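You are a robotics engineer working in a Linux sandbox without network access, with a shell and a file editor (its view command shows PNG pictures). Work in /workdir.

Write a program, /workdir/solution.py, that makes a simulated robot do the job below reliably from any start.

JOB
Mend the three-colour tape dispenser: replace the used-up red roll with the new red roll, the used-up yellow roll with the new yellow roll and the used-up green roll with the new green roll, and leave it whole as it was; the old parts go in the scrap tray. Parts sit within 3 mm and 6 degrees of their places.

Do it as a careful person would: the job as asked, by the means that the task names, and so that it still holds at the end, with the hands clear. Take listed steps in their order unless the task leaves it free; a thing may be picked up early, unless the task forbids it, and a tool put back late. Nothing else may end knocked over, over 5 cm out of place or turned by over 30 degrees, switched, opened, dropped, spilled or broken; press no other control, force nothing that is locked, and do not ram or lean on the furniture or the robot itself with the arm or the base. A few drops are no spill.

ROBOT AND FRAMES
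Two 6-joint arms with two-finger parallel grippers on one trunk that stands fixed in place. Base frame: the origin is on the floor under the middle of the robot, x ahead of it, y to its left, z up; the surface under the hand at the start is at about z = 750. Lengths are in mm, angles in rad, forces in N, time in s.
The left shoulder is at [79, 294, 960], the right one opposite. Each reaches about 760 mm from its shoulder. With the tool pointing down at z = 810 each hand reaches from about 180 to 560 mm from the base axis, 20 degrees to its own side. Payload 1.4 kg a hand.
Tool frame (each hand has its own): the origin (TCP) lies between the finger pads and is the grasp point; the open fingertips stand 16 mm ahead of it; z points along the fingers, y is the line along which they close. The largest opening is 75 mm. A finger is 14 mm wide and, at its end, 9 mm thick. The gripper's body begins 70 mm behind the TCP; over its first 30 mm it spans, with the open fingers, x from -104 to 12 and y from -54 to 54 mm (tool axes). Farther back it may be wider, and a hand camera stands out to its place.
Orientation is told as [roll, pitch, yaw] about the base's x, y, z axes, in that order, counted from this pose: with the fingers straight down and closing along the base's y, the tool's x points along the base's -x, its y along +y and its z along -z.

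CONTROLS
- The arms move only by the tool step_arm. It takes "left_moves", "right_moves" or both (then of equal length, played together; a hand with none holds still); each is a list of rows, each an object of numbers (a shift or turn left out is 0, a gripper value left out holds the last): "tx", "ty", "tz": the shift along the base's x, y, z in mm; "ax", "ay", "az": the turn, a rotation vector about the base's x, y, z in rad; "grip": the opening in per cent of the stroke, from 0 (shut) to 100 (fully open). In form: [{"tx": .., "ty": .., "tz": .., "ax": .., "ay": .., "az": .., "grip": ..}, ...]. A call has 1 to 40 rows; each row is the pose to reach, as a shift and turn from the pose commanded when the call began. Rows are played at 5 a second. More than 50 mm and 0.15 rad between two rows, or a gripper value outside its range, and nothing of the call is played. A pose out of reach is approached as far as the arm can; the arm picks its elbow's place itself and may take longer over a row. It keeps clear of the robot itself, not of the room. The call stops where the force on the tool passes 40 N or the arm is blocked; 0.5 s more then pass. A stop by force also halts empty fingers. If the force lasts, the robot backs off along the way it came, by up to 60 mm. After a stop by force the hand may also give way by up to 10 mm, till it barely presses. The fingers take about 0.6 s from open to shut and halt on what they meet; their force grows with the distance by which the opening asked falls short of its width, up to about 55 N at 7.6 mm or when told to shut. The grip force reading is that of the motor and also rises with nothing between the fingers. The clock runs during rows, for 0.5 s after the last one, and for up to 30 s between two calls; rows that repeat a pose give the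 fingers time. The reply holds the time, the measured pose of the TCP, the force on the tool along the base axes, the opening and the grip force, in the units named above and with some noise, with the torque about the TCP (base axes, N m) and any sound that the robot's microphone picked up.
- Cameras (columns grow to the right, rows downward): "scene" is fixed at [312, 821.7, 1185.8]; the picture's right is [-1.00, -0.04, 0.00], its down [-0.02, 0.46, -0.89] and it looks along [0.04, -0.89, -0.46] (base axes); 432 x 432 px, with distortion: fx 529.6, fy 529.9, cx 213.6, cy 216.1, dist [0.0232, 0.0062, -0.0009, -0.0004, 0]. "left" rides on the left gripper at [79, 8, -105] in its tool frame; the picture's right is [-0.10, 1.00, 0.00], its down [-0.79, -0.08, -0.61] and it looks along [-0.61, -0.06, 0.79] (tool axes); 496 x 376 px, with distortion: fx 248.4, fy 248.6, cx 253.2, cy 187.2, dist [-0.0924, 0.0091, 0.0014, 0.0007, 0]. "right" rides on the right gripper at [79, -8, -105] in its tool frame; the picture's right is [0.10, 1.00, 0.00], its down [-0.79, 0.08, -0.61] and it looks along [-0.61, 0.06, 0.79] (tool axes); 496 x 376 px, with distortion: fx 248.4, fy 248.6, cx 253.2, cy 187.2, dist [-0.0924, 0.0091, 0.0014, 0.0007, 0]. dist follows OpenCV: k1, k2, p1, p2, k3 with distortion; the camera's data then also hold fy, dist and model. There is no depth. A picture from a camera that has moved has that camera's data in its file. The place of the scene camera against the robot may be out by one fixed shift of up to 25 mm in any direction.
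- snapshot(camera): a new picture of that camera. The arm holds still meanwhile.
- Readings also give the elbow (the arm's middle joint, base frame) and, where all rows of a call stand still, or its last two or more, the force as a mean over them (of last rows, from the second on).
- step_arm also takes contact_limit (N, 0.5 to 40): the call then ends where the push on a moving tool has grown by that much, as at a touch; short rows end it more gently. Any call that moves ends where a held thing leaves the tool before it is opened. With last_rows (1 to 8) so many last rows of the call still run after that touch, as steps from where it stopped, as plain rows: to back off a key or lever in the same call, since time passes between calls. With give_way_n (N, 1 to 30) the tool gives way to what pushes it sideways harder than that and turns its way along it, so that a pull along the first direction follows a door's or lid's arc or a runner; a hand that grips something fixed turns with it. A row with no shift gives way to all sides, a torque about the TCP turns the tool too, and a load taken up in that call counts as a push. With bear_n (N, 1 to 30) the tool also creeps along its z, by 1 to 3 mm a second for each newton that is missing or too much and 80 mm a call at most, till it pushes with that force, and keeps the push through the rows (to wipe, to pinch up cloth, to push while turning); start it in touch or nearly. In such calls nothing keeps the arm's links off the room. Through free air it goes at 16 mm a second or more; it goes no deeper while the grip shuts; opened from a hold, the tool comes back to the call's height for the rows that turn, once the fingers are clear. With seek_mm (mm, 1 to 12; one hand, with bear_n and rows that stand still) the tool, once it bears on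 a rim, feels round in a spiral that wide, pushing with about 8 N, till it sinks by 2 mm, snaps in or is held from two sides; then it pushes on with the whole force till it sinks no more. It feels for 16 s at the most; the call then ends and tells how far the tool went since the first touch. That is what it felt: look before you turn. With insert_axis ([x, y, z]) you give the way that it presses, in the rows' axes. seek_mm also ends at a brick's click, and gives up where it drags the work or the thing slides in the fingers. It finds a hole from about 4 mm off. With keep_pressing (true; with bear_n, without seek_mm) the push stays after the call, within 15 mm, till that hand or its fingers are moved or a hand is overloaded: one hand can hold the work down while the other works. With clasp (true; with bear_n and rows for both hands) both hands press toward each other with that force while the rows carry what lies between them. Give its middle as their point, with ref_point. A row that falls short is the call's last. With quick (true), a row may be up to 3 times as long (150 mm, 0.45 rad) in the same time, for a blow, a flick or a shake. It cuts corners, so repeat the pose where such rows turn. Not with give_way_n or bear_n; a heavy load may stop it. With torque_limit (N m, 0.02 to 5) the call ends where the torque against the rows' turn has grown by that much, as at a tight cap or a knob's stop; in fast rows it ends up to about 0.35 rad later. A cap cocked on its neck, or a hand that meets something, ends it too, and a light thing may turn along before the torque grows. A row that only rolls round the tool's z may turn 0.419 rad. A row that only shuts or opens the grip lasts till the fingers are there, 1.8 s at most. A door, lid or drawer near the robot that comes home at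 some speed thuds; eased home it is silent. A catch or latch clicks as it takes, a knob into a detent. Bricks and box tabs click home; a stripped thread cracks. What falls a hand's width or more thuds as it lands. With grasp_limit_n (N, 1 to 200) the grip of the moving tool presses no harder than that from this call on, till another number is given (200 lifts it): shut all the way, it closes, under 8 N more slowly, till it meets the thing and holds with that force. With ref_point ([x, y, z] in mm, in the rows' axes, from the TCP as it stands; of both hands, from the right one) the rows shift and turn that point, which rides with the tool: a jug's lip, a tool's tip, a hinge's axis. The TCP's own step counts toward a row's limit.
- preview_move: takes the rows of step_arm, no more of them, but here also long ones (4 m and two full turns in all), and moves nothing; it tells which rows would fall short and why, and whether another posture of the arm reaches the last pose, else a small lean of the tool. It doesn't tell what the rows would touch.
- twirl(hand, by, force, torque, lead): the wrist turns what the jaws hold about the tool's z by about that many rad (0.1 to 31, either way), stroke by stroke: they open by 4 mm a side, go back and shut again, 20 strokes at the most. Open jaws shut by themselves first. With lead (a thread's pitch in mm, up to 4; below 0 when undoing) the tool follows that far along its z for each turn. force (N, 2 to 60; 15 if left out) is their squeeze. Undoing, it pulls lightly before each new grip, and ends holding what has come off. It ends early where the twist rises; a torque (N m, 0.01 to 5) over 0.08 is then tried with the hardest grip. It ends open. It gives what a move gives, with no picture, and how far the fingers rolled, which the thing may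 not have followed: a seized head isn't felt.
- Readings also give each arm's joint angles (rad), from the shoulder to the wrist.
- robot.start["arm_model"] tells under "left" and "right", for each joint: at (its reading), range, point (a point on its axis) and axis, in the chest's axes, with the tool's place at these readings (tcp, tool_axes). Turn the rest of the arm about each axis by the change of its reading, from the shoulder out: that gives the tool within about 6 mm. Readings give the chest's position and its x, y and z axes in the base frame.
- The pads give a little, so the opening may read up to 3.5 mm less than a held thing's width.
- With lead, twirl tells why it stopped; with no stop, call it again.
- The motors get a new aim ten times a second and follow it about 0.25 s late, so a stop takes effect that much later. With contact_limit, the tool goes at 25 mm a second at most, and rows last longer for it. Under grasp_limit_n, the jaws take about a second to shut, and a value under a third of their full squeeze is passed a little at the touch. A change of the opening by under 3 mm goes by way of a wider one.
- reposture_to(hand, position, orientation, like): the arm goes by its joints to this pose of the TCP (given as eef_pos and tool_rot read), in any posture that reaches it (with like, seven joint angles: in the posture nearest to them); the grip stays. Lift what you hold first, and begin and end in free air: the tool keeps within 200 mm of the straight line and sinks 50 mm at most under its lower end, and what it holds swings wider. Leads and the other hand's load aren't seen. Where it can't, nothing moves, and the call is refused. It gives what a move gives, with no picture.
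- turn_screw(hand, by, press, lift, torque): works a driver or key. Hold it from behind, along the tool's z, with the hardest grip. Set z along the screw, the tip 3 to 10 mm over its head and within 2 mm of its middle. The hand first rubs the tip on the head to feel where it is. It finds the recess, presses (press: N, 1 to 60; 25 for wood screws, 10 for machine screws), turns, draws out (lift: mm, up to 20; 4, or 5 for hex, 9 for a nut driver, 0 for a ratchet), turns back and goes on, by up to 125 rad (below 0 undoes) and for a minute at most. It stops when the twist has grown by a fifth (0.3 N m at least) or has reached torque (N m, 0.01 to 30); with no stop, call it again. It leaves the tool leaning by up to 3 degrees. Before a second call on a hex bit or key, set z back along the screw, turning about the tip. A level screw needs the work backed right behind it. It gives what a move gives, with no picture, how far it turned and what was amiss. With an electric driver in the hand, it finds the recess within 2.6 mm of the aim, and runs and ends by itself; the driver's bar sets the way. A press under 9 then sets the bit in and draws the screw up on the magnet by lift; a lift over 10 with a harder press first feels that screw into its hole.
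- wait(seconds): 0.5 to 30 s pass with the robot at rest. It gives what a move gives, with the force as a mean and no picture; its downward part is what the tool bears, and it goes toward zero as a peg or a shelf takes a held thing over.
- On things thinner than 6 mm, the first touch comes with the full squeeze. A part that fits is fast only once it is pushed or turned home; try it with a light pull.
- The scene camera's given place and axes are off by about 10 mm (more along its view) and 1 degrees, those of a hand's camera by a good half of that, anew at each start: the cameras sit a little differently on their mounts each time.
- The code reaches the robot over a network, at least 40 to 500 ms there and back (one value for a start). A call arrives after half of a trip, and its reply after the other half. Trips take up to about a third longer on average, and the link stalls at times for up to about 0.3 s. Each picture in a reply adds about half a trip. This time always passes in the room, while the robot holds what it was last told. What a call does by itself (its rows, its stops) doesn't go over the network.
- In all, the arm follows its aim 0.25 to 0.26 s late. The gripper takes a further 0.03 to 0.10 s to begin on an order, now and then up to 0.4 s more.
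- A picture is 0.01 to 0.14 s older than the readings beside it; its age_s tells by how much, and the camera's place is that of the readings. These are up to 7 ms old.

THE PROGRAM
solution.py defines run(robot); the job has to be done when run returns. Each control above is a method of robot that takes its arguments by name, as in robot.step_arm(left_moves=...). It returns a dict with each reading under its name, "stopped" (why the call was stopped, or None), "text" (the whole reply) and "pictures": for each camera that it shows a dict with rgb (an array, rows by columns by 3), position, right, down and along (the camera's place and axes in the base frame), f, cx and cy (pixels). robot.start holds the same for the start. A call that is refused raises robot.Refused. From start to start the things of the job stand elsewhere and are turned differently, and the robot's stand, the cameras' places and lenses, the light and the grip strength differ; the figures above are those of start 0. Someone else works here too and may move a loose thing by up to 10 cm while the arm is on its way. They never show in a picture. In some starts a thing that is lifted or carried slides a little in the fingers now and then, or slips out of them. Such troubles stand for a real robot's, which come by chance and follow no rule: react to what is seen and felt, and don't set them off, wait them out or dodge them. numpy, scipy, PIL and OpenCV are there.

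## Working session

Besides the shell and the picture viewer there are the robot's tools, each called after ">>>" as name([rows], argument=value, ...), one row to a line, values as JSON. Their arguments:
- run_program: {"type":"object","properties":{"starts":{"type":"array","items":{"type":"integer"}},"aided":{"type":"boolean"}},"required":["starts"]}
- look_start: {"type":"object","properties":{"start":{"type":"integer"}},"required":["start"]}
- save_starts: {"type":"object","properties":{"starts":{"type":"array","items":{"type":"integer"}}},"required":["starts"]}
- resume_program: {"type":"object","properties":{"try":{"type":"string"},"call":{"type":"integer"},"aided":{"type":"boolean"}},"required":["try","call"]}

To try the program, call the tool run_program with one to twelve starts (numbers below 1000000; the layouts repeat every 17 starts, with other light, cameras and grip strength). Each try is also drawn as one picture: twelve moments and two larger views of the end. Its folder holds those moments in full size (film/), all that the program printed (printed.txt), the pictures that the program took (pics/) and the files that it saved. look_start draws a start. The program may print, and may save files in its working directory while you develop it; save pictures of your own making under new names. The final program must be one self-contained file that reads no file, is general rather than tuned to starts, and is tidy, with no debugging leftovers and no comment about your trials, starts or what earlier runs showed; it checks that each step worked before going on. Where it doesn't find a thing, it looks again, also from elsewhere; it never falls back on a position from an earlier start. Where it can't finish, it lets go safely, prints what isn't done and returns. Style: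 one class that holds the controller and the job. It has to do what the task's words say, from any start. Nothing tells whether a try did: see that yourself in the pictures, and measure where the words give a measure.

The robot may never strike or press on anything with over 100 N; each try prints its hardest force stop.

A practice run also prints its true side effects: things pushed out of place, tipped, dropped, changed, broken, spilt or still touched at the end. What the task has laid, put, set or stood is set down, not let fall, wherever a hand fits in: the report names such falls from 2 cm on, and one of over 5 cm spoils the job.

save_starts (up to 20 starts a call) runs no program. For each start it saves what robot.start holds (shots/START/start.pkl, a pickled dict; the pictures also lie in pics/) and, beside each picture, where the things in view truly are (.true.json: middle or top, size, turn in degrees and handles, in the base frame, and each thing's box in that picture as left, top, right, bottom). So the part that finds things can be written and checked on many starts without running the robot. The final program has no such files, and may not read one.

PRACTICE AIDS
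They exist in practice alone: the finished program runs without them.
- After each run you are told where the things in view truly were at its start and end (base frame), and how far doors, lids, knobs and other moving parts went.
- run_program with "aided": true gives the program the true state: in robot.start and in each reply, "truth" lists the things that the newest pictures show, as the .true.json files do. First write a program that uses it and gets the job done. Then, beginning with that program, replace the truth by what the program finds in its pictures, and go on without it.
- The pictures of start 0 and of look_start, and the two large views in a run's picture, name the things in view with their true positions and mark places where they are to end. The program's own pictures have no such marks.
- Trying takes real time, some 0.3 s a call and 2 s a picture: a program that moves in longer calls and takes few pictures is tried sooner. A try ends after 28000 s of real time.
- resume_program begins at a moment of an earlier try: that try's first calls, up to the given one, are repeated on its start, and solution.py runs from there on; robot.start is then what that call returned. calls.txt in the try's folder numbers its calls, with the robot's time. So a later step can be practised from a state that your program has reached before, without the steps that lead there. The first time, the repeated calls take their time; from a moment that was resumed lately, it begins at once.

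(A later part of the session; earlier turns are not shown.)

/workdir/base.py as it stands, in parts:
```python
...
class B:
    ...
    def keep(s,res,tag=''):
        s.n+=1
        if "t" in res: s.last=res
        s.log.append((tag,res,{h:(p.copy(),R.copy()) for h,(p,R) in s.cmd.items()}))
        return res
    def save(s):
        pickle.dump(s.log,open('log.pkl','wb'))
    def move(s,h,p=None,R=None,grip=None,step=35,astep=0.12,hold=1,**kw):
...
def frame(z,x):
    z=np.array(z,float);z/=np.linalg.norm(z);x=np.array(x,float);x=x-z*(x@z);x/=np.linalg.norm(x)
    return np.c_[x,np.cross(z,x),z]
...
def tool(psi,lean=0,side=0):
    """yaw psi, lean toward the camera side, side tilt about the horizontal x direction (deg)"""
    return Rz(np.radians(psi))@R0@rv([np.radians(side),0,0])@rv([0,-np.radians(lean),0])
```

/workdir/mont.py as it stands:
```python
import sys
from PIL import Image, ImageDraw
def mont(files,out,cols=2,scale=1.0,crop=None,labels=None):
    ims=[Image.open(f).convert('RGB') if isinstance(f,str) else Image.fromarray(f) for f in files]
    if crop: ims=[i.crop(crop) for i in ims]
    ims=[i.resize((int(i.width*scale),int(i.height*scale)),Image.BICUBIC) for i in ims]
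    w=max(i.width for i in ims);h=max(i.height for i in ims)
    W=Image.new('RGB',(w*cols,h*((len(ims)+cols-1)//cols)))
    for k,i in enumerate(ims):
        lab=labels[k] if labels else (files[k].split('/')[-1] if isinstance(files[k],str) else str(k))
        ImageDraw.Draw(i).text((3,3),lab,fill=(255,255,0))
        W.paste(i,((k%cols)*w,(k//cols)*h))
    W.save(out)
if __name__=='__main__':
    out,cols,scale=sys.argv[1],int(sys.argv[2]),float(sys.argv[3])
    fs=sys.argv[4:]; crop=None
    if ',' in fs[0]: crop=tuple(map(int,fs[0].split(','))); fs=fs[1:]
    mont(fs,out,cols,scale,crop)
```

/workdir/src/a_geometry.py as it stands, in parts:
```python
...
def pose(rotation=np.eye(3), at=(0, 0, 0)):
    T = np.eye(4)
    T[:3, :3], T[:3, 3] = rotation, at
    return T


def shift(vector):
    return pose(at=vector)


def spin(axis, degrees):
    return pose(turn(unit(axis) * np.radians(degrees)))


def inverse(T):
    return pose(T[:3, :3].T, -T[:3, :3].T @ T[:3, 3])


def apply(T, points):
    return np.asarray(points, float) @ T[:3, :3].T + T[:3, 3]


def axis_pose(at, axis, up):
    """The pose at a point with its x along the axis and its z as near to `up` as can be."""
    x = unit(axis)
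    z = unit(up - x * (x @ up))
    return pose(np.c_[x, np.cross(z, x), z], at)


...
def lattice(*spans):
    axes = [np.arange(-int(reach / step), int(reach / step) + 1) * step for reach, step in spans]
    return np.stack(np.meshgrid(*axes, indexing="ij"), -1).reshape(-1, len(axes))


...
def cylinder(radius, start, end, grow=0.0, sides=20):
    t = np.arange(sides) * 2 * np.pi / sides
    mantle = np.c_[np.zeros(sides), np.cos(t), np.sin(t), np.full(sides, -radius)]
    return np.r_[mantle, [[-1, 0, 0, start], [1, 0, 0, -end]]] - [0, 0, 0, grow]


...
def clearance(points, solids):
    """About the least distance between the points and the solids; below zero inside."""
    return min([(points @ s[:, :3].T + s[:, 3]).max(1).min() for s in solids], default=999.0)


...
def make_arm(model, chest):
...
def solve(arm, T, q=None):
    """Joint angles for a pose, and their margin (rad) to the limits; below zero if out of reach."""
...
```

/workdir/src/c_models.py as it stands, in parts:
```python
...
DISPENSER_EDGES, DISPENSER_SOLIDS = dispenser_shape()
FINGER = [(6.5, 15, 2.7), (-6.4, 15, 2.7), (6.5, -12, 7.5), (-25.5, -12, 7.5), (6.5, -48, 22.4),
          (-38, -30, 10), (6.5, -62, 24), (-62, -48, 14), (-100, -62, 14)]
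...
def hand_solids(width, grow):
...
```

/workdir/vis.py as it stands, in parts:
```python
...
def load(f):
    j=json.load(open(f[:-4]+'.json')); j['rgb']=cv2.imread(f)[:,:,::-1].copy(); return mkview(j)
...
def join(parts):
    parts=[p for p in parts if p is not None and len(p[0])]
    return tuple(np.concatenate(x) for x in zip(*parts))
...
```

View /workdir/v/m.png

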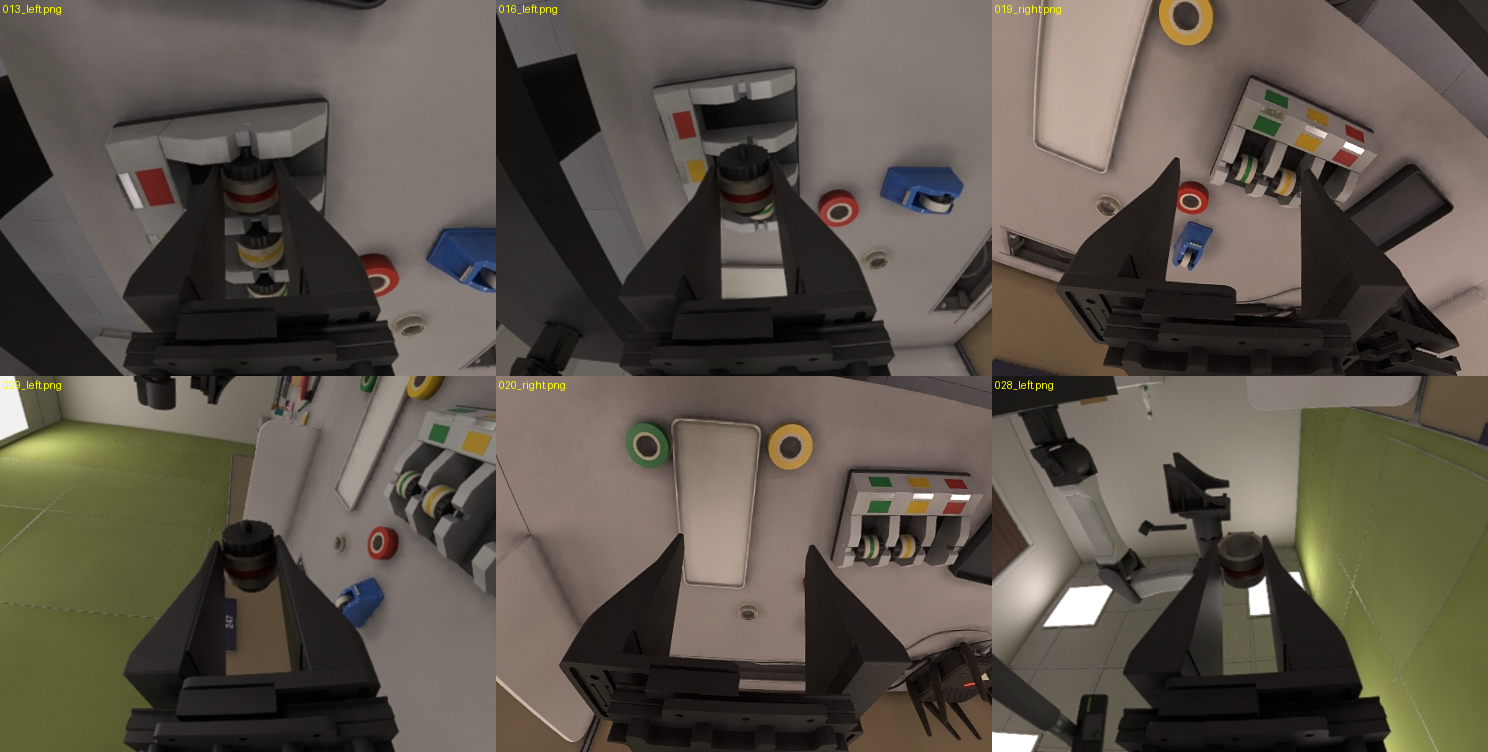

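```bash
cd /workdir; cat > solution.py <<'E'
import sys; sys.path.insert(0,'/workdir')
from base import *
def run(robot):
    b=B(robot); b.kin(); h='right'
    import io,contextlib
    with contextlib.redirect_stdout(io.StringIO()):
        p=np.array([400,0,900.]);R=tool(80,25)
        b.jmove(h,p,R)
        for ax in (0,1,2):
            e=np.eye(3)[ax]
            for k in (1,2,3,4,5,6,5,4,3,2,1,0,-1,0,1):
                b.move(h,p+e*k,hold=0)
        b.keep(robot.wait(seconds=3),'wait')
        for k in range(3):
            b.move(h,p+[0,0,30],step=10,hold=1); b.move(h,p,step=10,hold=0); b.keep(robot.wait(seconds=1),'wait')
    b.save()
E
```

```text
(no output)
```

>>> run_program(starts=[3])

```text
start 3: the program ran to its end; ended at 60 s after 56 calls; force stops 0; side effects: none; picture: runs/006_start3/film.png
truly, at the start (base frame, mm): three-colour tape dispenser middle [313.0, 83.0, 778.0], turned -93.0 degrees; ribbed spindle middle [339.0, 136.0, 795.0], turned -97.0 degrees; ribbed spindle middle [336.0, 82.0, 795.0], turned -97.0 degrees; ribbed spindle middle [334.0, 28.0, 795.0], turned -97.0 degrees; red roll middle [336.0, -65.0, 759.0], turned -174.0 degrees; yellow roll middle [541.0, 126.0, 759.0], turned 168.0 degrees; green roll middle [465.0, -294.0, 759.0], turned -32.0 degrees; used-up red roll middle [339.0, 136.0, 795.0], turned 88.0 degrees; used-up yellow roll middle [336.0, 82.0, 795.0], turned 88.0 degrees; used-up green roll middle [334.0, 28.0, 795.0], turned 88.0 degrees; scrap top [401.0, 344.0, 754.0], turned -95.0 degrees; scrap tray middle [401.0, 344.0, 762.0], turned -95.0 degrees; supply tray middle [395.0, -190.0, 756.0], turned -90.0 degrees; front right aerial middle [670.0, 403.0, 820.0],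 turned to -16.2 degrees (shut 0.0, open -75.0); tape end middle [577.0, -121.0, 756.0], slid to 0.0 (shut 0.0, open 90.0); tape spindle middle [622.0, 37.0, 787.0], turned 90.0 degrees
truly, at the end (base frame, mm): three-colour tape dispenser middle [313.0, 83.0, 778.0], turned -93.0 degrees; ribbed spindle middle [339.0, 136.0, 795.0], turned -97.0 degrees; ribbed spindle middle [336.0, 82.0, 795.0], turned -97.0 degrees; ribbed spindle middle [334.0, 28.0, 795.0], turned -97.0 degrees; red roll middle [336.0, -65.0, 759.0], turned -174.0 degrees; yellow roll middle [541.0, 126.0, 759.0], turned 168.0 degrees; green roll middle [465.0, -294.0, 759.0], turned -32.0 degrees; used-up red roll middle [339.0, 136.0, 795.0], turned 88.0 degrees; used-up yellow roll middle [336.0, 82.0, 795.0], turned 88.0 degrees; used-up green roll middle [334.0, 28.0, 795.0], turned 88.0 degrees; scrap top [401.0, 344.0, 754.0], turned -95.0 degrees; supply tray middle [395.0, -190.0, 756.0], turned -90.0 degrees; scrap tray middle [401.0, 344.0, 762.0], turned -95.0 degrees; empty tape core middle [622.0, 33.0, 787.0], turned 100.0 degrees; tape spindle middle [622.0, 37.0, 787.0], turned 90.0 degrees; tape dispenser middle [612.0, 37.0, 776.0], turned -90.0 degrees
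truly, parts that move: front right aerial turns from 0 (shut) to -75 (open) degrees: -16.2 at the start, -16.2 to -16.2 on the way, -16.2 at the end; tape end slides from 0 (shut) to 90 (open) mm: 0 at the start, 0 to 0 on the way, 0 at the end
```

```bash
cd /workdir; cat > t_lag.py <<'E'
import pickle,glob
exec(''.join(open(f).read() for f in sorted(glob.glob('src/[a-d]*.py'))))
np.set_printoptions(precision=2,suppress=True,linewidth=170)
st=pickle.load(open('shots/3/start.pkl','rb'))
arms={h:make_arm(st['arm_model'][h],shift((0,0,960))) for h in SIDE}
L=pickle.load(open(f'runs/006_start3/log.pkl','rb'));h='right';A=arms[h]
print(L[0][1]['right_eef_pos'],L[0][1]['right_tool_rot'],L[0][1]['right_joint angles'])
for tag,res,cmd in L:
    q=np.array(res[h+'_joint angles'])[A.used]
    T=pose(cmd[h][1],cmd[h][0])
    qc,m=solve(A,T,q)
    R=pose(Rotation.from_euler('xyz',res[h+'_tool_rot']).as_matrix()@np.diag([-1,1,-1]),res[h+'_eef_pos'])
    qr,_=solve(A,R,q)
    print(tag[0],T[:3,3]-[400,0,900],R[:3,3]-[400,0,900],'lag',np.degrees(qc-qr),np.round(res[h+'_force']))
E
python3 t_lag.py
```

```text
[398.8, 0.1, 904.4] [-0.011, -0.434, 1.397] [0.684, 0.536, 0.0, 1.449, 0.812, 1.3, -0.661]
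j [0. 0. 0.] [-1.2  0.1  4.4] lag [-0.33  0.68 -0.06 -0.25 -0.67 -0.36] [1. 1. 1.]
m [1. 0. 0.] [-0.7 -0.4  2.3] lag [-0.31  0.52 -0.25 -0.15 -0.65 -0.43] [-2.  0.  0.]
m [2. 0. 0.] [0.6 0.5 1.4] lag [-0.37  0.3  -0.13 -0.04 -0.67 -0.49] [-1. -1. -0.]
m [3. 0. 0.] [2.5 0.  1.2] lag [-0.28  0.27 -0.13  0.05 -0.73 -0.42] [ 0.  0. -0.]
m [4. 0. 0.] [4.  0.5 0.9] lag [-0.29  0.1   0.07  0.03 -0.73 -0.43] [-2.  0. -1.]
m [5. 0. 0.] [5.  0.6 2.5] lag [-0.33  0.22  0.24 -0.2  -0.82 -0.43] [-2. -1. -1.]
m [6. 0. 0.] [6.2 0.7 2. ] lag [-0.32  0.15  0.24 -0.12 -0.81 -0.43] [-1. -1.  0.]
m [5. 0. 0.] [5.9 0.9 2. ] lag [-0.28 -0.01  0.49 -0.22 -0.8  -0.39] [ 1. -0.  1.]
m [4. 0. 0.] [4.4 0.2 0. ] lag [-0.22 -0.12  0.24 -0.11 -0.69 -0.32] [1. 1. 0.]
m [3. 0. 0.] [ 4.3  0.4 -0.1] lag [-0.18 -0.36  0.6  -0.29 -0.71 -0.27] [-0.  0. -0.]
m [2. 0. 0.] [ 4.3 -0.9 -0.8] lag [ 0.07 -0.46  0.6  -0.32 -0.56 -0.06] [ 4.  4. -0.]
m [1. 0. 0.] [ 2.3 -0.8 -1.8] lag [-0.06 -0.54  0.55 -0.4  -0.66 -0.02] [2. 1. 1.]
m [0. 0. 0.] [ 0.7 -1.2 -3. ] lag [-0.07 -0.43  0.09 -0.05 -0.66 -0.02] [1. 1. 1.]
m [-1.  0.  0.] [ 0.4 -0.9 -3.1] lag [-0.01 -0.67  0.46 -0.27 -0.55  0.06] [2. 1. 1.]
m [0. 0. 0.] [ 1.2 -1.8 -3.3] lag [ 0.15 -0.42 -0.02  0.06 -0.31  0.07] [3. 3. 0.]
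m [1. 0. 0.] [ 0.7 -1.2 -3.3] lag [ 0.01 -0.31 -0.18  0.04 -0.23  0.06] [ 1.  0. -1.]
m [0. 1. 0.] [ 0.4 -1.  -3.2] lag [ 0.15 -0.32 -0.13 -0.03 -0.18  0.2 ] [ 0.  0. -0.]
m [0. 2. 0.] [ 0.1  0.1 -2.4] lag [ 0.1  -0.15 -0.24  0.02 -0.23  0.17] [ 2.  2. -0.]
m [0. 3. 0.] [ 0.4  0.8 -1.8] lag [ 0.16 -0.15 -0.09 -0.17 -0.18  0.35] [-1. -1. -1.]
m [0. 4. 0.] [-0.5  1.7 -1.6] lag [ 0.09  0.04 -0.34 -0.09 -0.2   0.28] [ 0. -0. -0.]
m [0. 5. 0.] [-0.2  2.  -1.3] lag [ 0.22  0.15 -0.47 -0.05 -0.04  0.5 ] [-1. -1. -1.]
m [0. 6. 0.] [-0.2  2.2 -1.4] lag [ 0.31  0.26 -0.66  0.01 -0.02  0.58] [-1. -1.  0.]
m [0. 5. 0.] [ 0.   2.  -1.2] lag [ 0.24  0.12 -0.39 -0.1  -0.04  0.52] [-1. -0.  1.]
m [0. 4. 0.] [ 0.3  1.8 -0.8] lag [ 0.17  0.14 -0.36  0.07 -0.12  0.29] [ 3.  2. -0.]
m [0. 3. 0.] [ 0.1  2.  -1.1] lag [ 0.04 -0.15  0.05 -0.18 -0.14  0.2 ] [ 0. -0.  0.]
m [0. 2. 0.] [ 0.5  1.6 -1. ] lag [-0.02 -0.23  0.19 -0.15 -0.25  0.12] [0. 0. 1.]
m [0. 1. 0.] [ 0.8  0.8 -1.1] lag [-0.03 -0.3   0.27 -0.13 -0.29  0.01] [ 0.  1. -0.]
m [0. 0. 0.] [ 0.6 -0.2 -1.8] lag [-0.04 -0.44  0.36 -0.24 -0.28  0.04] [ 2. -0.  0.]
m [ 0. -1.  0.] [-0.5 -1.3 -3. ] lag [-0.12 -0.43  0.09 -0.13 -0.29  0.01] [1. 0. 1.]
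m [0. 0. 0.] [-0.6 -1.1 -2.9] lag [-0.04 -0.3  -0.09 -0.1  -0.26  0.08] [ 0. -0.  0.]
m [0. 1. 0.] [-1.2 -0.5 -3. ] lag [-0.05 -0.14 -0.36  0.01 -0.26  0.07] [ 0. -0. -1.]
m [0. 0. 1.] [-1.  -0.7 -2.9] lag [-0.12 -0.32 -0.29  0.14 -0.29  0.01] [-0.  1. -1.]
m [0. 0. 2.] [-1.9  0.1 -2.5] lag [-0.27 -0.31 -0.45  0.3  -0.3  -0.03] [ 2.  2. -2.]
m [0. 0. 3.] [-1.  -1.1 -2.4] lag [-0.07 -0.4  -0.5   0.33 -0.26  0.08] [ 0. -1. -2.]
m [0. 0. 4.] [-1.3 -1.4 -1.6] lag [-0.07 -0.31 -0.68  0.42 -0.26  0.08] [-1. -0. -1.]
m [0. 0. 5.] [-1.4 -1.6 -0.8] lag [-0.06 -0.26 -0.81  0.51 -0.28  0.03] [0. 0. 1.]
m [0. 0. 6.] [-0.6 -1.5  0.8] lag [-0.   -0.39 -0.46  0.28 -0.26  0.09] [-1. -2. -0.]
m [0. 0. 5.] [-0.9 -1.2  0.7] lag [-0.05 -0.35 -0.31  0.09 -0.26  0.09] [0. 0. 0.]
m [0. 0. 4.] [-0.8 -1.3  0.9] lag [-0.01 -0.24 -0.25 -0.01 -0.17  0.12] [-0.  0. -0.]
m [0. 0. 3.] [-0.4 -0.9  1.2] lag [-0.03 -0.27  0.11 -0.29 -0.22  0.08] [0. 0. 0.]
m [0. 0. 2.] [ 0.1 -0.6  1.4] lag [-0.01 -0.17  0.18 -0.26 -0.2   0.04] [1. 0. 0.]
m [0. 0. 1.] [ 0.3 -0.2  1.1] lag [-0.06 -0.18  0.35 -0.36 -0.27  0.09] [0. 1. 1.]
m [0. 0. 0.] [0.8 0.  1. ] lag [-0.01 -0.1   0.41 -0.33 -0.19  0.09] [3. 2. 0.]
m [ 0.  0. -1.] [0.7 0.  0.2] lag [-0.02 -0.08  0.41 -0.36 -0.19  0.08] [1. 1. 0.]
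m [0. 0. 0.] [ 0.6 -0.1  0.3] lag [-0.03 -0.12  0.29 -0.23 -0.23  0.08] [-1. -0.  0.]
m [0. 0. 1.] [ 0.4 -0.3  0.3] lag [-0.01 -0.14  0.08 -0.05 -0.18  0.11] [ 0.  0. -1.]
w [0. 0. 1.] [0.3 0.4 0.4] lag [-0.11 -0.17  0.16 -0.03 -0.26  0.  ] [ 1. -0. -0.]
m [ 0.  0. 30.] [-0.7 -0.8 23.4] lag [-0.06 -0.47 -0.66  0.51 -0.21  0.1 ] [-0. -0. -0.]
m [0. 0. 0.] [-0.7  1.2  4.5] lag [-0.25  0.41  0.37 -0.47 -0.21  0.04] [-1. -2. -0.]
w [0. 0. 0.] [0.1 0.4 4.3] lag [-0.11  0.37  0.38 -0.47 -0.18  0.12] [0. 0. 1.]
m [ 0.  0. 30.] [-0.4 -1.  28.7] lag [ 0.01 -0.31  0.28 -0.51 -0.12  0.14] [-1. -2. -1.]
m [0. 0. 0.] [-0.3  0.3  4.2] lag [-0.13  0.6  -0.04 -0.11 -0.21  0.05] [-0.  1.  1.]
w [0. 0. 0.] [-0.3  0.2  4.2] lag [-0.12  0.62 -0.06 -0.11 -0.21  0.06] [-0. -1.  2.]
m [ 0.  0. 30.] [-0.4 -1.3 24.5] lag [-0.01 -0.38 -0.55  0.37 -0.28  0.03] [-1.  0.  0.]
m [0. 0. 0.] [1.3 0.2 2.7] lag [-0.03  0.2   0.26 -0.1  -0.28  0.07] [1. 0. 2.]
w [0. 0. 0.] [1.2 0.2 2.8] lag [-0.03  0.22  0.25 -0.11 -0.28  0.06] [ 0. -1.  1.]
```

```bash
cd /workdir; cat fit5.py | head -60; python3 - <<'E'
import pickle
st=pickle.load(open('shots/3/start.pkl','rb'))
print({k:v for k,v in st['pictures']['left'].items() if k!='rgb'})
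print(st['arm_model']['left'])
E
```

```text
from base import *
from vis import *
from scipy.optimize import least_squares
from mont import mont
G,NOM=pickle.load(open('fit4.pkl','rb'))
DARK=(-.33,-.33,-.33)
d={'xf': 6.72, 'zt': 15.13, 't0': 2.69, 't1': 7.42, 'z1': -11.65, 't2': 23.89, 'z2': -48.42, 't3': 24.23, 'z3': -55.8, 'xb': -6.15, 'xg': -38.38, 'zg': -30, 'xf2': 6.7}
def lines(d,w):
    g=NS(**d);L=[]
    for e in(-1,1):
        Y=lambda x,t,z:np.array([x,e*(w/2+t),z])
        A,Bb,C,D,E,F,Gg=Y(g.xf,0,g.zt),Y(g.xf,g.t0,g.zt),Y(g.xf,g.t1,g.z1),Y(g.xf2,g.t2,g.z2),Y(g.xf2,g.t3,g.z3),Y(g.xb,0,g.zt),Y(g.xg,0,g.zg)
        mid=lambda a,b,s,t:(a+(b-a)*s,a+(b-a)*t)
        L+=[(*mid(A,Bb,.3,.7),(0,0,-1),DARK,3),(*mid(Bb,C,.08,.9),(0,-e,0),DARK,14),(*mid(C,D,.1,.85),(0,-e,0),DARK,16),(*mid(A,F,.2,.85),(0,e,0),DARK,5),(*mid(F,Gg,.08,.8),(0,e,0),DARK,18)]
    return L
def pts(d,w):
    L=lines(d,w)
    return np.concatenate([np.linspace(a,b,n) for a,b,_,_,n in L]),np.concatenate([[unit(b-a)]*n for a,b,_,_,n in L]),np.concatenate([[s]*n for a,b,s,_,n in L]).astype(float),np.concatenate([[c]*n for a,b,_,c,n in L])
def nominal(e):
    r=unit([-e*.0975,.9952,0]);a=unit([-.6091,-e*.0596,.7908]);a=unit(a-r*(a@r));return inv(pose(np.c_[r,np.cross(a,r),a],(79.2,e*7.7,-104.5)))
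NOM={'left':nominal(1),'right':nominal(-1)}
X={k:NOM[k[1]].copy() for k in G}
keys=[k for k in d if k not in('t3','z3','zg','z2')]
for it in range(5):
    obs=[]
    for k,vs in G.items():
        for j,v in enumerate(vs):
            m=pts(d,v.w);mo=lambda e:(*m,[])
            f=max((track(v,mo,T,6,.01,(4,2,2)) for T in (sweep(v,mo,NOM[k[1]],lattice((12,1.2),(12,1.2),(15,3))) if it<1 else [X[k]])),key=lambda f:f.n)
            if j==0: X[k]=f.T
            v.fit=f;obs.append((k,v,f,[np.argmin(((m[0]-p)**2).sum(1)) for p in f.P]))
    K=list(G)
    def T_(x,k):
        y=x[len(keys)+6*K.index(k):][:6];return pose(rv(y[3:]/100),y[:3])@NOM[k[1]]
    def res(x):
        dd={**d,**dict(zip(keys,x))};c={}
        out=[(x[:len(keys)]-[d[k] for k in keys])*.3,(x[len(keys):].reshape(-1,6)/[3,3,3,.5,.5,.5]).ravel()*.5]
        for k,v,f,idx in obs:
            if v.w not in c: c[v.w]=pts(dd,v.w)[0]
            out.append((((project(v,app(T_(x,k),c[v.w][idx]))-f.q)*f.nrm).sum(1)-f.r)*np.sqrt(np.maximum(f.w,0)))
        return np.concatenate(out)
    s=least_squares(res,np.r_[[d[k] for k in keys],np.zeros(6*len(K))],max_nfev=4)
    d.update(zip(keys,s.x.round(2).tolist()));X={k:T_(s.x,k) for k in K}
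    print(np.mean([o[2].score for o in obs]).round(2),np.mean([o[2].rms for o in obs]).round(2),d,flush=True)
Y=s.x[len(keys):].reshape(-1,6);print(Y[::2].mean(0),Y[1::2].mean(0),Y.std(0));print(np.array([o[2].score for o in obs]));print(Y)
pickle.dump((d,X),open('fit5.pkl','wb'))
mont([draw(v,[v.fit],3,(70,140,430,320)) for v in(G[8,'right'][2],G[3,'left'][0])],'v/m.png',1)
{'position': array([ 276.5,  257.1, 1087.2]), 'right': array([ 0.0975,  0.9952, -0.0086]), 'down': array([ 0.7897, -0.0722,  0.6093]), 'along': array([ 0.6057, -0.0661, -0.793 ]), 'f': 248.4, 'cx': 253.2, 'cy': 187.2, 'fy': 248.6, 'dist': array([-0.0924,  0.0091,  0.0014,  0.0007,  0.    ]), 'model': 'radial', 'age_s': 0.102}
{'at': [0.14678, 0.27279, 0.0, 1.50762, 1.3638, 1.56469, 0.14661], 'range': [[-2.58309, 3.01942], [-1.53589, 2.05949], [0.0, 0.0], [0.03491, 3.05433], [-1.53589, 1.53589], [0.03491, 3.10669], [-2.05949, 2.05949]], 'point': [[60.0, 300.0, -40.9], [79.8, 297.0, 0.0], [79.8, 297.0, 0.0], [150.1, 286.6, 254.2], [399.6, 249.8, 262.0], [438.4, 244.0, 187.9], [399.3, 249.6, 152.7]], 'axis': [[0.0, 0.0, -1.0], [0.1463, 0.9892, 0.0], [0.0, 0.0, 0.0], [0.1463, 0.9892, 0.0], [0.1463, 0.9892, 0.0], [0.9892, -0.1463, -0.0025], [0.0034, 0.0057, 1.0]], 'slides': [False, False, False, False, False, False, False], 'tcp': [354.8, 248.9, 21.8], 'tool_axes': [[-1.0, 0.0003, 0.0034], [0.0002, 1.0, -0.0057], [-0.0034, -0.0057, -1.0]]}
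```

```bash
cd /workdir; cat >> src/c_models.py <<'E'

def hand_points(width):
    """Points on the outline of a hand and of its camera, in the tool's frame."""
    items = []
    for side in (-1, 1):
        for edge in (FINGER[0:7:2], FINGER[1:6:2] + FINGER[7:], FINGER[:2]):
            for k in (0, 1):
                corners = [(x, side * (width / 2 + k * thick), z) for x, z, thick in edge]
                items += zip(corners, corners[1:])
    body = lattice((58, 29), (54, 27), (15, 30)) + (-46, 0, -70)
    lens = lattice((18, 18), (26, 26), (18, 18)) + (79, 0, -112)
    wrist = lattice((35, 35), (35, 35), (40, 40)) + (0, 0, -140)
    return np.concatenate([np.linspace(a, b, 9) for a, b in items] + [body, lens, wrist])


def in_hand(tilt, along, depth):
    """A thing's pose in the tool's frame: its axis is `tilt` degrees off the way back along the
    fingers, and the point `along` its axis lies `depth` ahead of the TCP."""
    axis = np.array([-np.sin(np.radians(tilt)), 0, -np.cos(np.radians(tilt))])
    return axis_pose(Z * depth - axis * along, axis, np.cross(axis, Y))

E
cat > t_geo.py <<'E'
import pickle,glob,time
exec(''.join(open(f).read() for f in sorted(glob.glob('src/[a-d]*.py'))))
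np.set_printoptions(precision=2,suppress=True,linewidth=170)
st=pickle.load(open('shots/0/start.pkl','rb'))
arms={h:make_arm(st['arm_model'][h],shift((0,0,960))) for h in SIDE}
print('bay clearance: tilt along depth -> clearance to dispenser (side 0,+20,-20), neighbours')
for r,w in((CORE,48),(ROLL,68)):
  for tilt in(105,110,115,120,125):
    o=''
    for along,depth in((0,5),(0,8),(-2,8),(-4,8),(-2,10)):
        c=[];n=[]
        for side in(0,15,-15):
            T=shift(X*54)@spin(X,side)@inverse(in_hand(tilt,along,depth))
            P=np.r_[apply(T,hand_points(w)),apply(T,hand_points(2*r))]
            c.append(clearance(P,DISPENSER_SOLIDS));n.append(clearance(P,[cylinder(17,x-9.5,x+9.5) for x in(0,-54)]))
        o+=f' | {along},{depth}: {c[0]:.1f} {c[1]:.1f} {c[2]:.1f} n{min(n):.0f}'
    print(r,tilt,o)
print('handover clearance')
for r in(CORE,ROLL):
  for tr_,al in((110,-2),(115,-2),(120,-2),(115,-4)):
    o=''
    for tl in(10,17,25,35):
        R=inverse(in_hand(tr_,al,8));c=[]
        for s in(90,-90):
            L=spin(X,s)@inverse(in_hand(tl,0,12))
            c.append(min(clearance(apply(inverse(R)@L,hand_points(2*r+14)),hand_solids(2*r,0)),clearance(apply(inverse(L)@R,hand_points(2*r)),hand_solids(2*r+14,0))))
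        o+=f' | {tl}: {c[0]:.1f} {c[1]:.1f}'
    print(r,tr_,al,o)
res=[];t0=time.time()
for x,y,z in lattice((80,80),(100,100),(1,2))+(380,0,900):
  for az in(50,70,90,110):
    for el in(15,30,45):
      for phi in(-60,-30,0,30,60):
        a,e=np.radians([az,el]);H=axis_pose((x,y,z),(np.cos(a)*np.cos(e),np.sin(a)*np.cos(e),np.sin(e)),Z)@spin(X,phi)
        R=H@inverse(in_hand(115,-2,8));mr=solve(arms['right'],R)[1]
        if mr<.15: continue
        for s in(90,-90):
            Ls=[H@spin(X,s)@inverse(in_hand(t,0,12)) for t in(15,30)]
            ml=solve(arms['left'],Ls[0])[1]
            if ml<.15: continue
            ml=min(ml,solve(arms['left'],Ls[1])[1],solve(arms['left'],shift(H[:3,0]*70)@Ls[1])[1])
            low=min(apply(T,hand_points(60))[:,2].min() for T in Ls+[R])
            res.append((min(mr,ml),mr,ml,x,y,az,el,phi,s,low))
res.sort(reverse=True);print(len(res),time.time()-t0);print(np.array(res[:30]))
E
python3 t_geo.py
```

```text
bay clearance: tilt along depth -> clearance to dispenser (side 0,+20,-20), neighbours
17.0 105  | 0,5: 3.7 2.5 2.4 n27 | 0,8: 4.9 3.5 3.5 n27 | -2,8: 6.6 5.3 5.3 n25 | -4,8: 5.5 4.6 4.6 n24 | -2,10: 7.0 6.0 6.0 n26
17.0 110  | 0,5: 5.1 4.0 3.9 n25 | 0,8: 6.2 5.1 5.1 n24 | -2,8: 5.1 4.1 4.1 n23 | -4,8: 4.3 3.1 3.1 n21 | -2,10: 5.6 4.4 4.4 n23
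17.0 115  | 0,5: 5.1 4.1 4.1 n22 | 0,8: 5.7 3.8 3.8 n22 | -2,8: 3.8 2.8 2.7 n21 | -4,8: 3.1 1.7 1.7 n19 | -2,10: 4.3 2.9 2.9 n20
17.0 120  | 0,5: 3.8 2.6 2.5 n19 | 0,8: 4.4 2.2 2.2 n20 | -2,8: 2.5 1.4 1.3 n18 | -4,8: 2.1 0.4 0.4 n17 | -2,10: 3.1 1.4 1.4 n18
17.0 125  | 0,5: 2.4 1.0 0.9 n17 | 0,8: 3.3 0.7 0.7 n17 | -2,8: 1.3 -0.2 -0.3 n15 | -4,8: 1.1 -0.7 -0.7 n15 | -2,10: 2.0 0.1 0.1 n16
27.0 105  | 0,5: 4.1 2.7 2.7 n28 | 0,8: 4.9 3.5 3.5 n28 | -2,8: 6.6 5.5 5.5 n27 | -4,8: 5.5 4.6 4.6 n26 | -2,10: 7.0 6.0 6.0 n27
27.0 110  | 0,5: 5.2 4.1 4.1 n26 | 0,8: 6.2 5.1 5.1 n26 | -2,8: 5.1 5.1 4.6 n25 | -4,8: 4.3 3.1 3.1 n23 | -2,10: 5.6 4.4 4.4 n24
27.0 115  | 0,5: 5.2 5.1 4.6 n24 | 0,8: 5.7 4.5 3.8 n24 | -2,8: 4.2 3.7 3.3 n22 | -4,8: 3.1 1.7 1.7 n21 | -2,10: 4.3 2.9 2.9 n23
27.0 120  | 0,5: 4.2 3.7 3.1 n20 | 0,8: 4.4 3.2 2.2 n22 | -2,8: 3.3 2.4 1.8 n20 | -4,8: 2.1 0.4 0.4 n20 | -2,10: 3.1 1.4 1.4 n21
27.0 125  | 0,5: 3.1 2.4 1.4 n19 | 0,8: 3.3 1.8 0.7 n20 | -2,8: 2.3 1.3 0.2 n19 | -4,8: 1.2 -0.7 -0.7 n19 | -2,10: 2.0 0.1 0.1 n19
handover clearance
17.0 110 -2  | 10: 1.4 1.4 | 17: 3.5 3.5 | 25: 1.9 1.9 | 35: -1.2 -1.2
17.0 115 -2  | 10: 2.8 2.8 | 17: 4.8 4.8 | 25: 2.9 2.9 | 35: 0.2 0.2
17.0 120 -2  | 10: 3.1 3.1 | 17: 4.8 4.8 | 25: 3.8 3.8 | 35: 1.6 1.6
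17.0 115 -4  | 10: 3.1 3.1 | 17: 4.8 4.8 | 25: 3.8 3.8 | 35: 1.0 1.0
27.0 110 -2  | 10: 7.8 7.8 | 17: 10.8 10.8 | 25: 7.2 7.2 | 35: 3.4 3.4
27.0 115 -2  | 10: 9.3 9.3 | 17: 11.5 11.5 | 25: 9.1 9.1 | 35: 5.3 5.3
27.0 120 -2  | 10: 9.6 9.6 | 17: 12.2 12.2 | 25: 11.0 11.0 | 35: 7.9 7.9
27.0 115 -4  | 10: 9.6 9.6 | 17: 12.2 12.2 | 25: 9.6 9.6 | 35: 6.4 6.4
308 21.970377922058105
[[   0.8     0.8     0.8   460.      0.     70.     45.      0.    -90.    842.32]
 [   0.73    0.75    0.73  460.   -100.     90.     30.    -30.    -90.    842.82]
 [   0.72    0.88    0.72  380.    100.     70.     45.      0.    -90.    842.32]
 [   0.71    0.71    0.85  460.      0.     90.     45.    -30.    -90.    828.26]
 [   0.69    0.69    0.76  460.      0.     90.     30.      0.    -90.    868.76]
 [   0.69    0.73    0.69  380.   -100.     70.     30.      0.    -90.    868.76]
 [   0.68    0.73    0.68  460.    100.    110.     45.    -30.    -90.    828.26]
 [   0.65    0.9     0.65  460.      0.     90.     30.    -30.    -90.    842.82]
 [   0.64    0.99    0.64  460.    100.     70.     45.      0.    -90.    842.32]
 [   0.64    0.66    0.64  460.   -100.     90.     15.      0.    -90.    861.99]
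 [   0.64    0.78    0.64  460.    100.     90.     45.    -30.    -90.    828.26]
 [   0.63    0.79    0.63  460.   -100.     70.     30.      0.    -90.    868.76]
 [   0.62    0.62    0.83  380.      0.     70.     45.      0.    -90.    842.32]
 [   0.62    0.62    0.99  460.   -100.     90.     45.    -30.    -90.    828.26]
 [   0.62    0.7     0.62  380.    100.     90.     45.      0.    -90.    842.32]
 [   0.62    0.62    0.73  380.   -100.     90.     30.      0.    -90.    868.76]
 [   0.61    0.61    0.86  460.    100.     90.     45.      0.    -90.    842.32]
 [   0.61    0.61    0.61  380.    100.     70.     30.     30.    -90.    860.82]
 [   0.6     0.6     0.61  300.      0.     50.     30.     30.    -90.    860.82]
 [   0.6     0.6     0.92  460.   -100.     90.     30.      0.    -90.    868.76]
 [   0.6     0.64    0.6   300.    100.     50.     45.     30.    -90.    828.26]
 [   0.6     0.8     0.6   460.    100.     90.     30.      0.    -90.    868.76]
 [   0.6     0.6     0.66  300.    100.     70.     45.     30.    -90.    828.26]
 [   0.59    0.63    0.59  300.    100.     50.     45.      0.    -90.    842.32]
 [   0.59    0.69    0.59  300.    100.     70.     30.     30.    -90.    860.82]
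 [   0.58    0.75    0.58  460.      0.     90.     15.      0.    -90.    861.99]
 [   0.57    0.57    0.62  460.   -100.    110.     30.    -30.    -90.    842.82]
 [   0.57    0.74    0.57  380.      0.     90.     30.      0.    -90.    868.76]
 [   0.57    0.58    0.57  460.   -100.     70.     45.      0.    -90.    842.32]
 [   0.56    0.86    0.56  380.      0.     70.     30.      0.    -90.    868.76]]
```

```bash
cd /workdir; cat fit3.py; grep -n "def draw" -A16 vis.py; cat mont.py
```

```text
from base import *
from vis import *
from scipy.optimize import least_squares
d,V=pickle.load(open('fit2.pkl','rb'))
am=pickle.load(open('shots/8/start.pkl','rb'))['arm_model']
A=Arm(am['right'],np.array([0,0,960.]))
def grav(q):
    p,R,P,Ax=A.fk(q,True)
    ms=[(1,(P[1]+P[2])/2,1.2),(2,(P[2]+P[3])/2,1.0),(3,(P[3]+P[4])/2,.45),(5,p-R[:,2]*120-R[:,0]*40,1.0)]
    return np.array([sum(Ax[j]@np.cross(c-P[j],[0,0,-9.81*m])/1000 for k,c,m in ms if k>=j) for j in range(6)])
for run in('005_start8','005_start4'):
    U=[v for v in V if v.run==run and v.h=='right' and v.fit.score>.7]
    U=[v for k,v in enumerate(U) if k==0 or np.abs(v.q-U[k-1].q).max()>.05]
    def res(x,mode,pr=True):
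        out=[]
        for v in U:
            q=v.q[A.k];g=grav(q)
            dq=x[:6]*(mode>0)+(x[15:21]*g if mode>1 else 0)
            T0=pose(*A.fk(q)[::-1]);T1=pose(*A.fk(q+dq)[::-1])
            Tc=T1@inv(T0)@v.T@pose(rv(x[6:9]),x[9:12])
            D=pose(Rz(x[12]),(*x[13:15],0))@pose(p=v.D[:3,3]*0)
            D=pose(Rz(x[12])@v.D[:3,:3],v.D[:3,3]+[*x[13:15],0])
            Tm=D@inv(v.fit.T);tcp=app(inv(v.T),v.tool[:3,3])
            out.append(np.r_[app(Tc,tcp)-app(Tm,tcp),np.degrees(vr(Tc[:3,:3]@Tm[:3,:3].T))*3])
        if not pr: return np.array(out)
        return np.r_[np.ravel(out),x[:6]/.04,x[6:9]/.01,x[9:12]/4,x[12]/.005,x[13:15]/.4,x[15:21]/.02]
    for mode in(0,1,2):
        s=least_squares(res,np.zeros(21),args=(mode,));r=res(s.x,mode,False)
        print(run,len(U),mode,'rms pos',r[:,:3].std(0),'rot',r[:,3:].std(0)/3,'dq',np.degrees(s.x[:6]),'cam',np.degrees(s.x[6:9]),s.x[9:12],'flex',np.degrees(s.x[15:]))
    print(np.c_[r[:,:3],r[:,3:]/3])
87:def draw(v,fits,s=2,crop=None):
88-    im=cv2.resize((np.clip(v.rgb/255*1.4,0,1)**.75*255).astype(np.uint8),None,fx=s,fy=s,interpolation=cv2.INTER_CUBIC)
89-    for f in fits:
90-        if not hasattr(f,'q'): continue
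91-        for q,g in zip(f.q,f.good):
92-            cv2.circle(im,tuple(((q+.5)*s*16-8).astype(int)),16,(0,255,255) if g else (255,0,255),-1,cv2.LINE_AA,4)
93-    if crop: im=im[crop[1]*s:crop[3]*s,crop[0]*s:crop[2]*s]
94-    return im
95-GREY=(.33,.33,.33);ANY=(0,0,0)
96-HUE={'red':(.8,-.6,-.2),'yellow':(.4,.3,-.7),'green':(-.7,.8,-.1)}
97-BAY={'red':54.,'yellow':0.,'green':-54.}
98-DP=dict(t=14.35,yb=-48,zb=-33,z1=-10,y3=-25,s=7.7,s2=3.7,zs=5.4,y4=25,y5=50,zf=0,y6=84,y7=97,lw=28,l0=54,l1=72,top=12,f0=.25,f1=.75,zl=0)
99-def dispenser(d):
100-    g=NS(**d);h=g.t/2;o=81+h;L=[];S=[]
101-    prof=[(g.yb,g.z1),(g.y3,g.top),(-g.s,g.top),(g.s,g.top),(g.y4,g.top),(g.y5,g.zf)]
102-    for x in(-81,-27,27,81):
103-        for k in(0,1,3,4):
import sys
from PIL import Image, ImageDraw
def mont(files,out,cols=2,scale=1.0,crop=None,labels=None):
    ims=[Image.open(f).convert('RGB') if isinstance(f,str) else Image.fromarray(f) for f in files]
    if crop: ims=[i.crop(crop) for i in ims]
    ims=[i.resize((int(i.width*scale),int(i.height*scale)),Image.BICUBIC) for i in ims]
    w=max(i.width for i in ims);h=max(i.height for i in ims)
    W=Image.new('RGB',(w*cols,h*((len(ims)+cols-1)//cols)))
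    for k,i in enumerate(ims):
        lab=labels[k] if labels else (files[k].split('/')[-1] if isinstance(files[k],str) else str(k))
        ImageDraw.Draw(i).text((3,3),lab,fill=(255,255,0))
        W.paste(i,((k%cols)*w,(k//cols)*h))
    W.save(out)
if __name__=='__main__':
    out,cols,scale=sys.argv[1],int(sys.argv[2]),float(sys.argv[3])
    fs=sys.argv[4:]; crop=None
    if ',' in fs[0]: crop=tuple(map(int,fs[0].split(','))); fs=fs[1:]
    mont(fs,out,cols,scale,crop)
```

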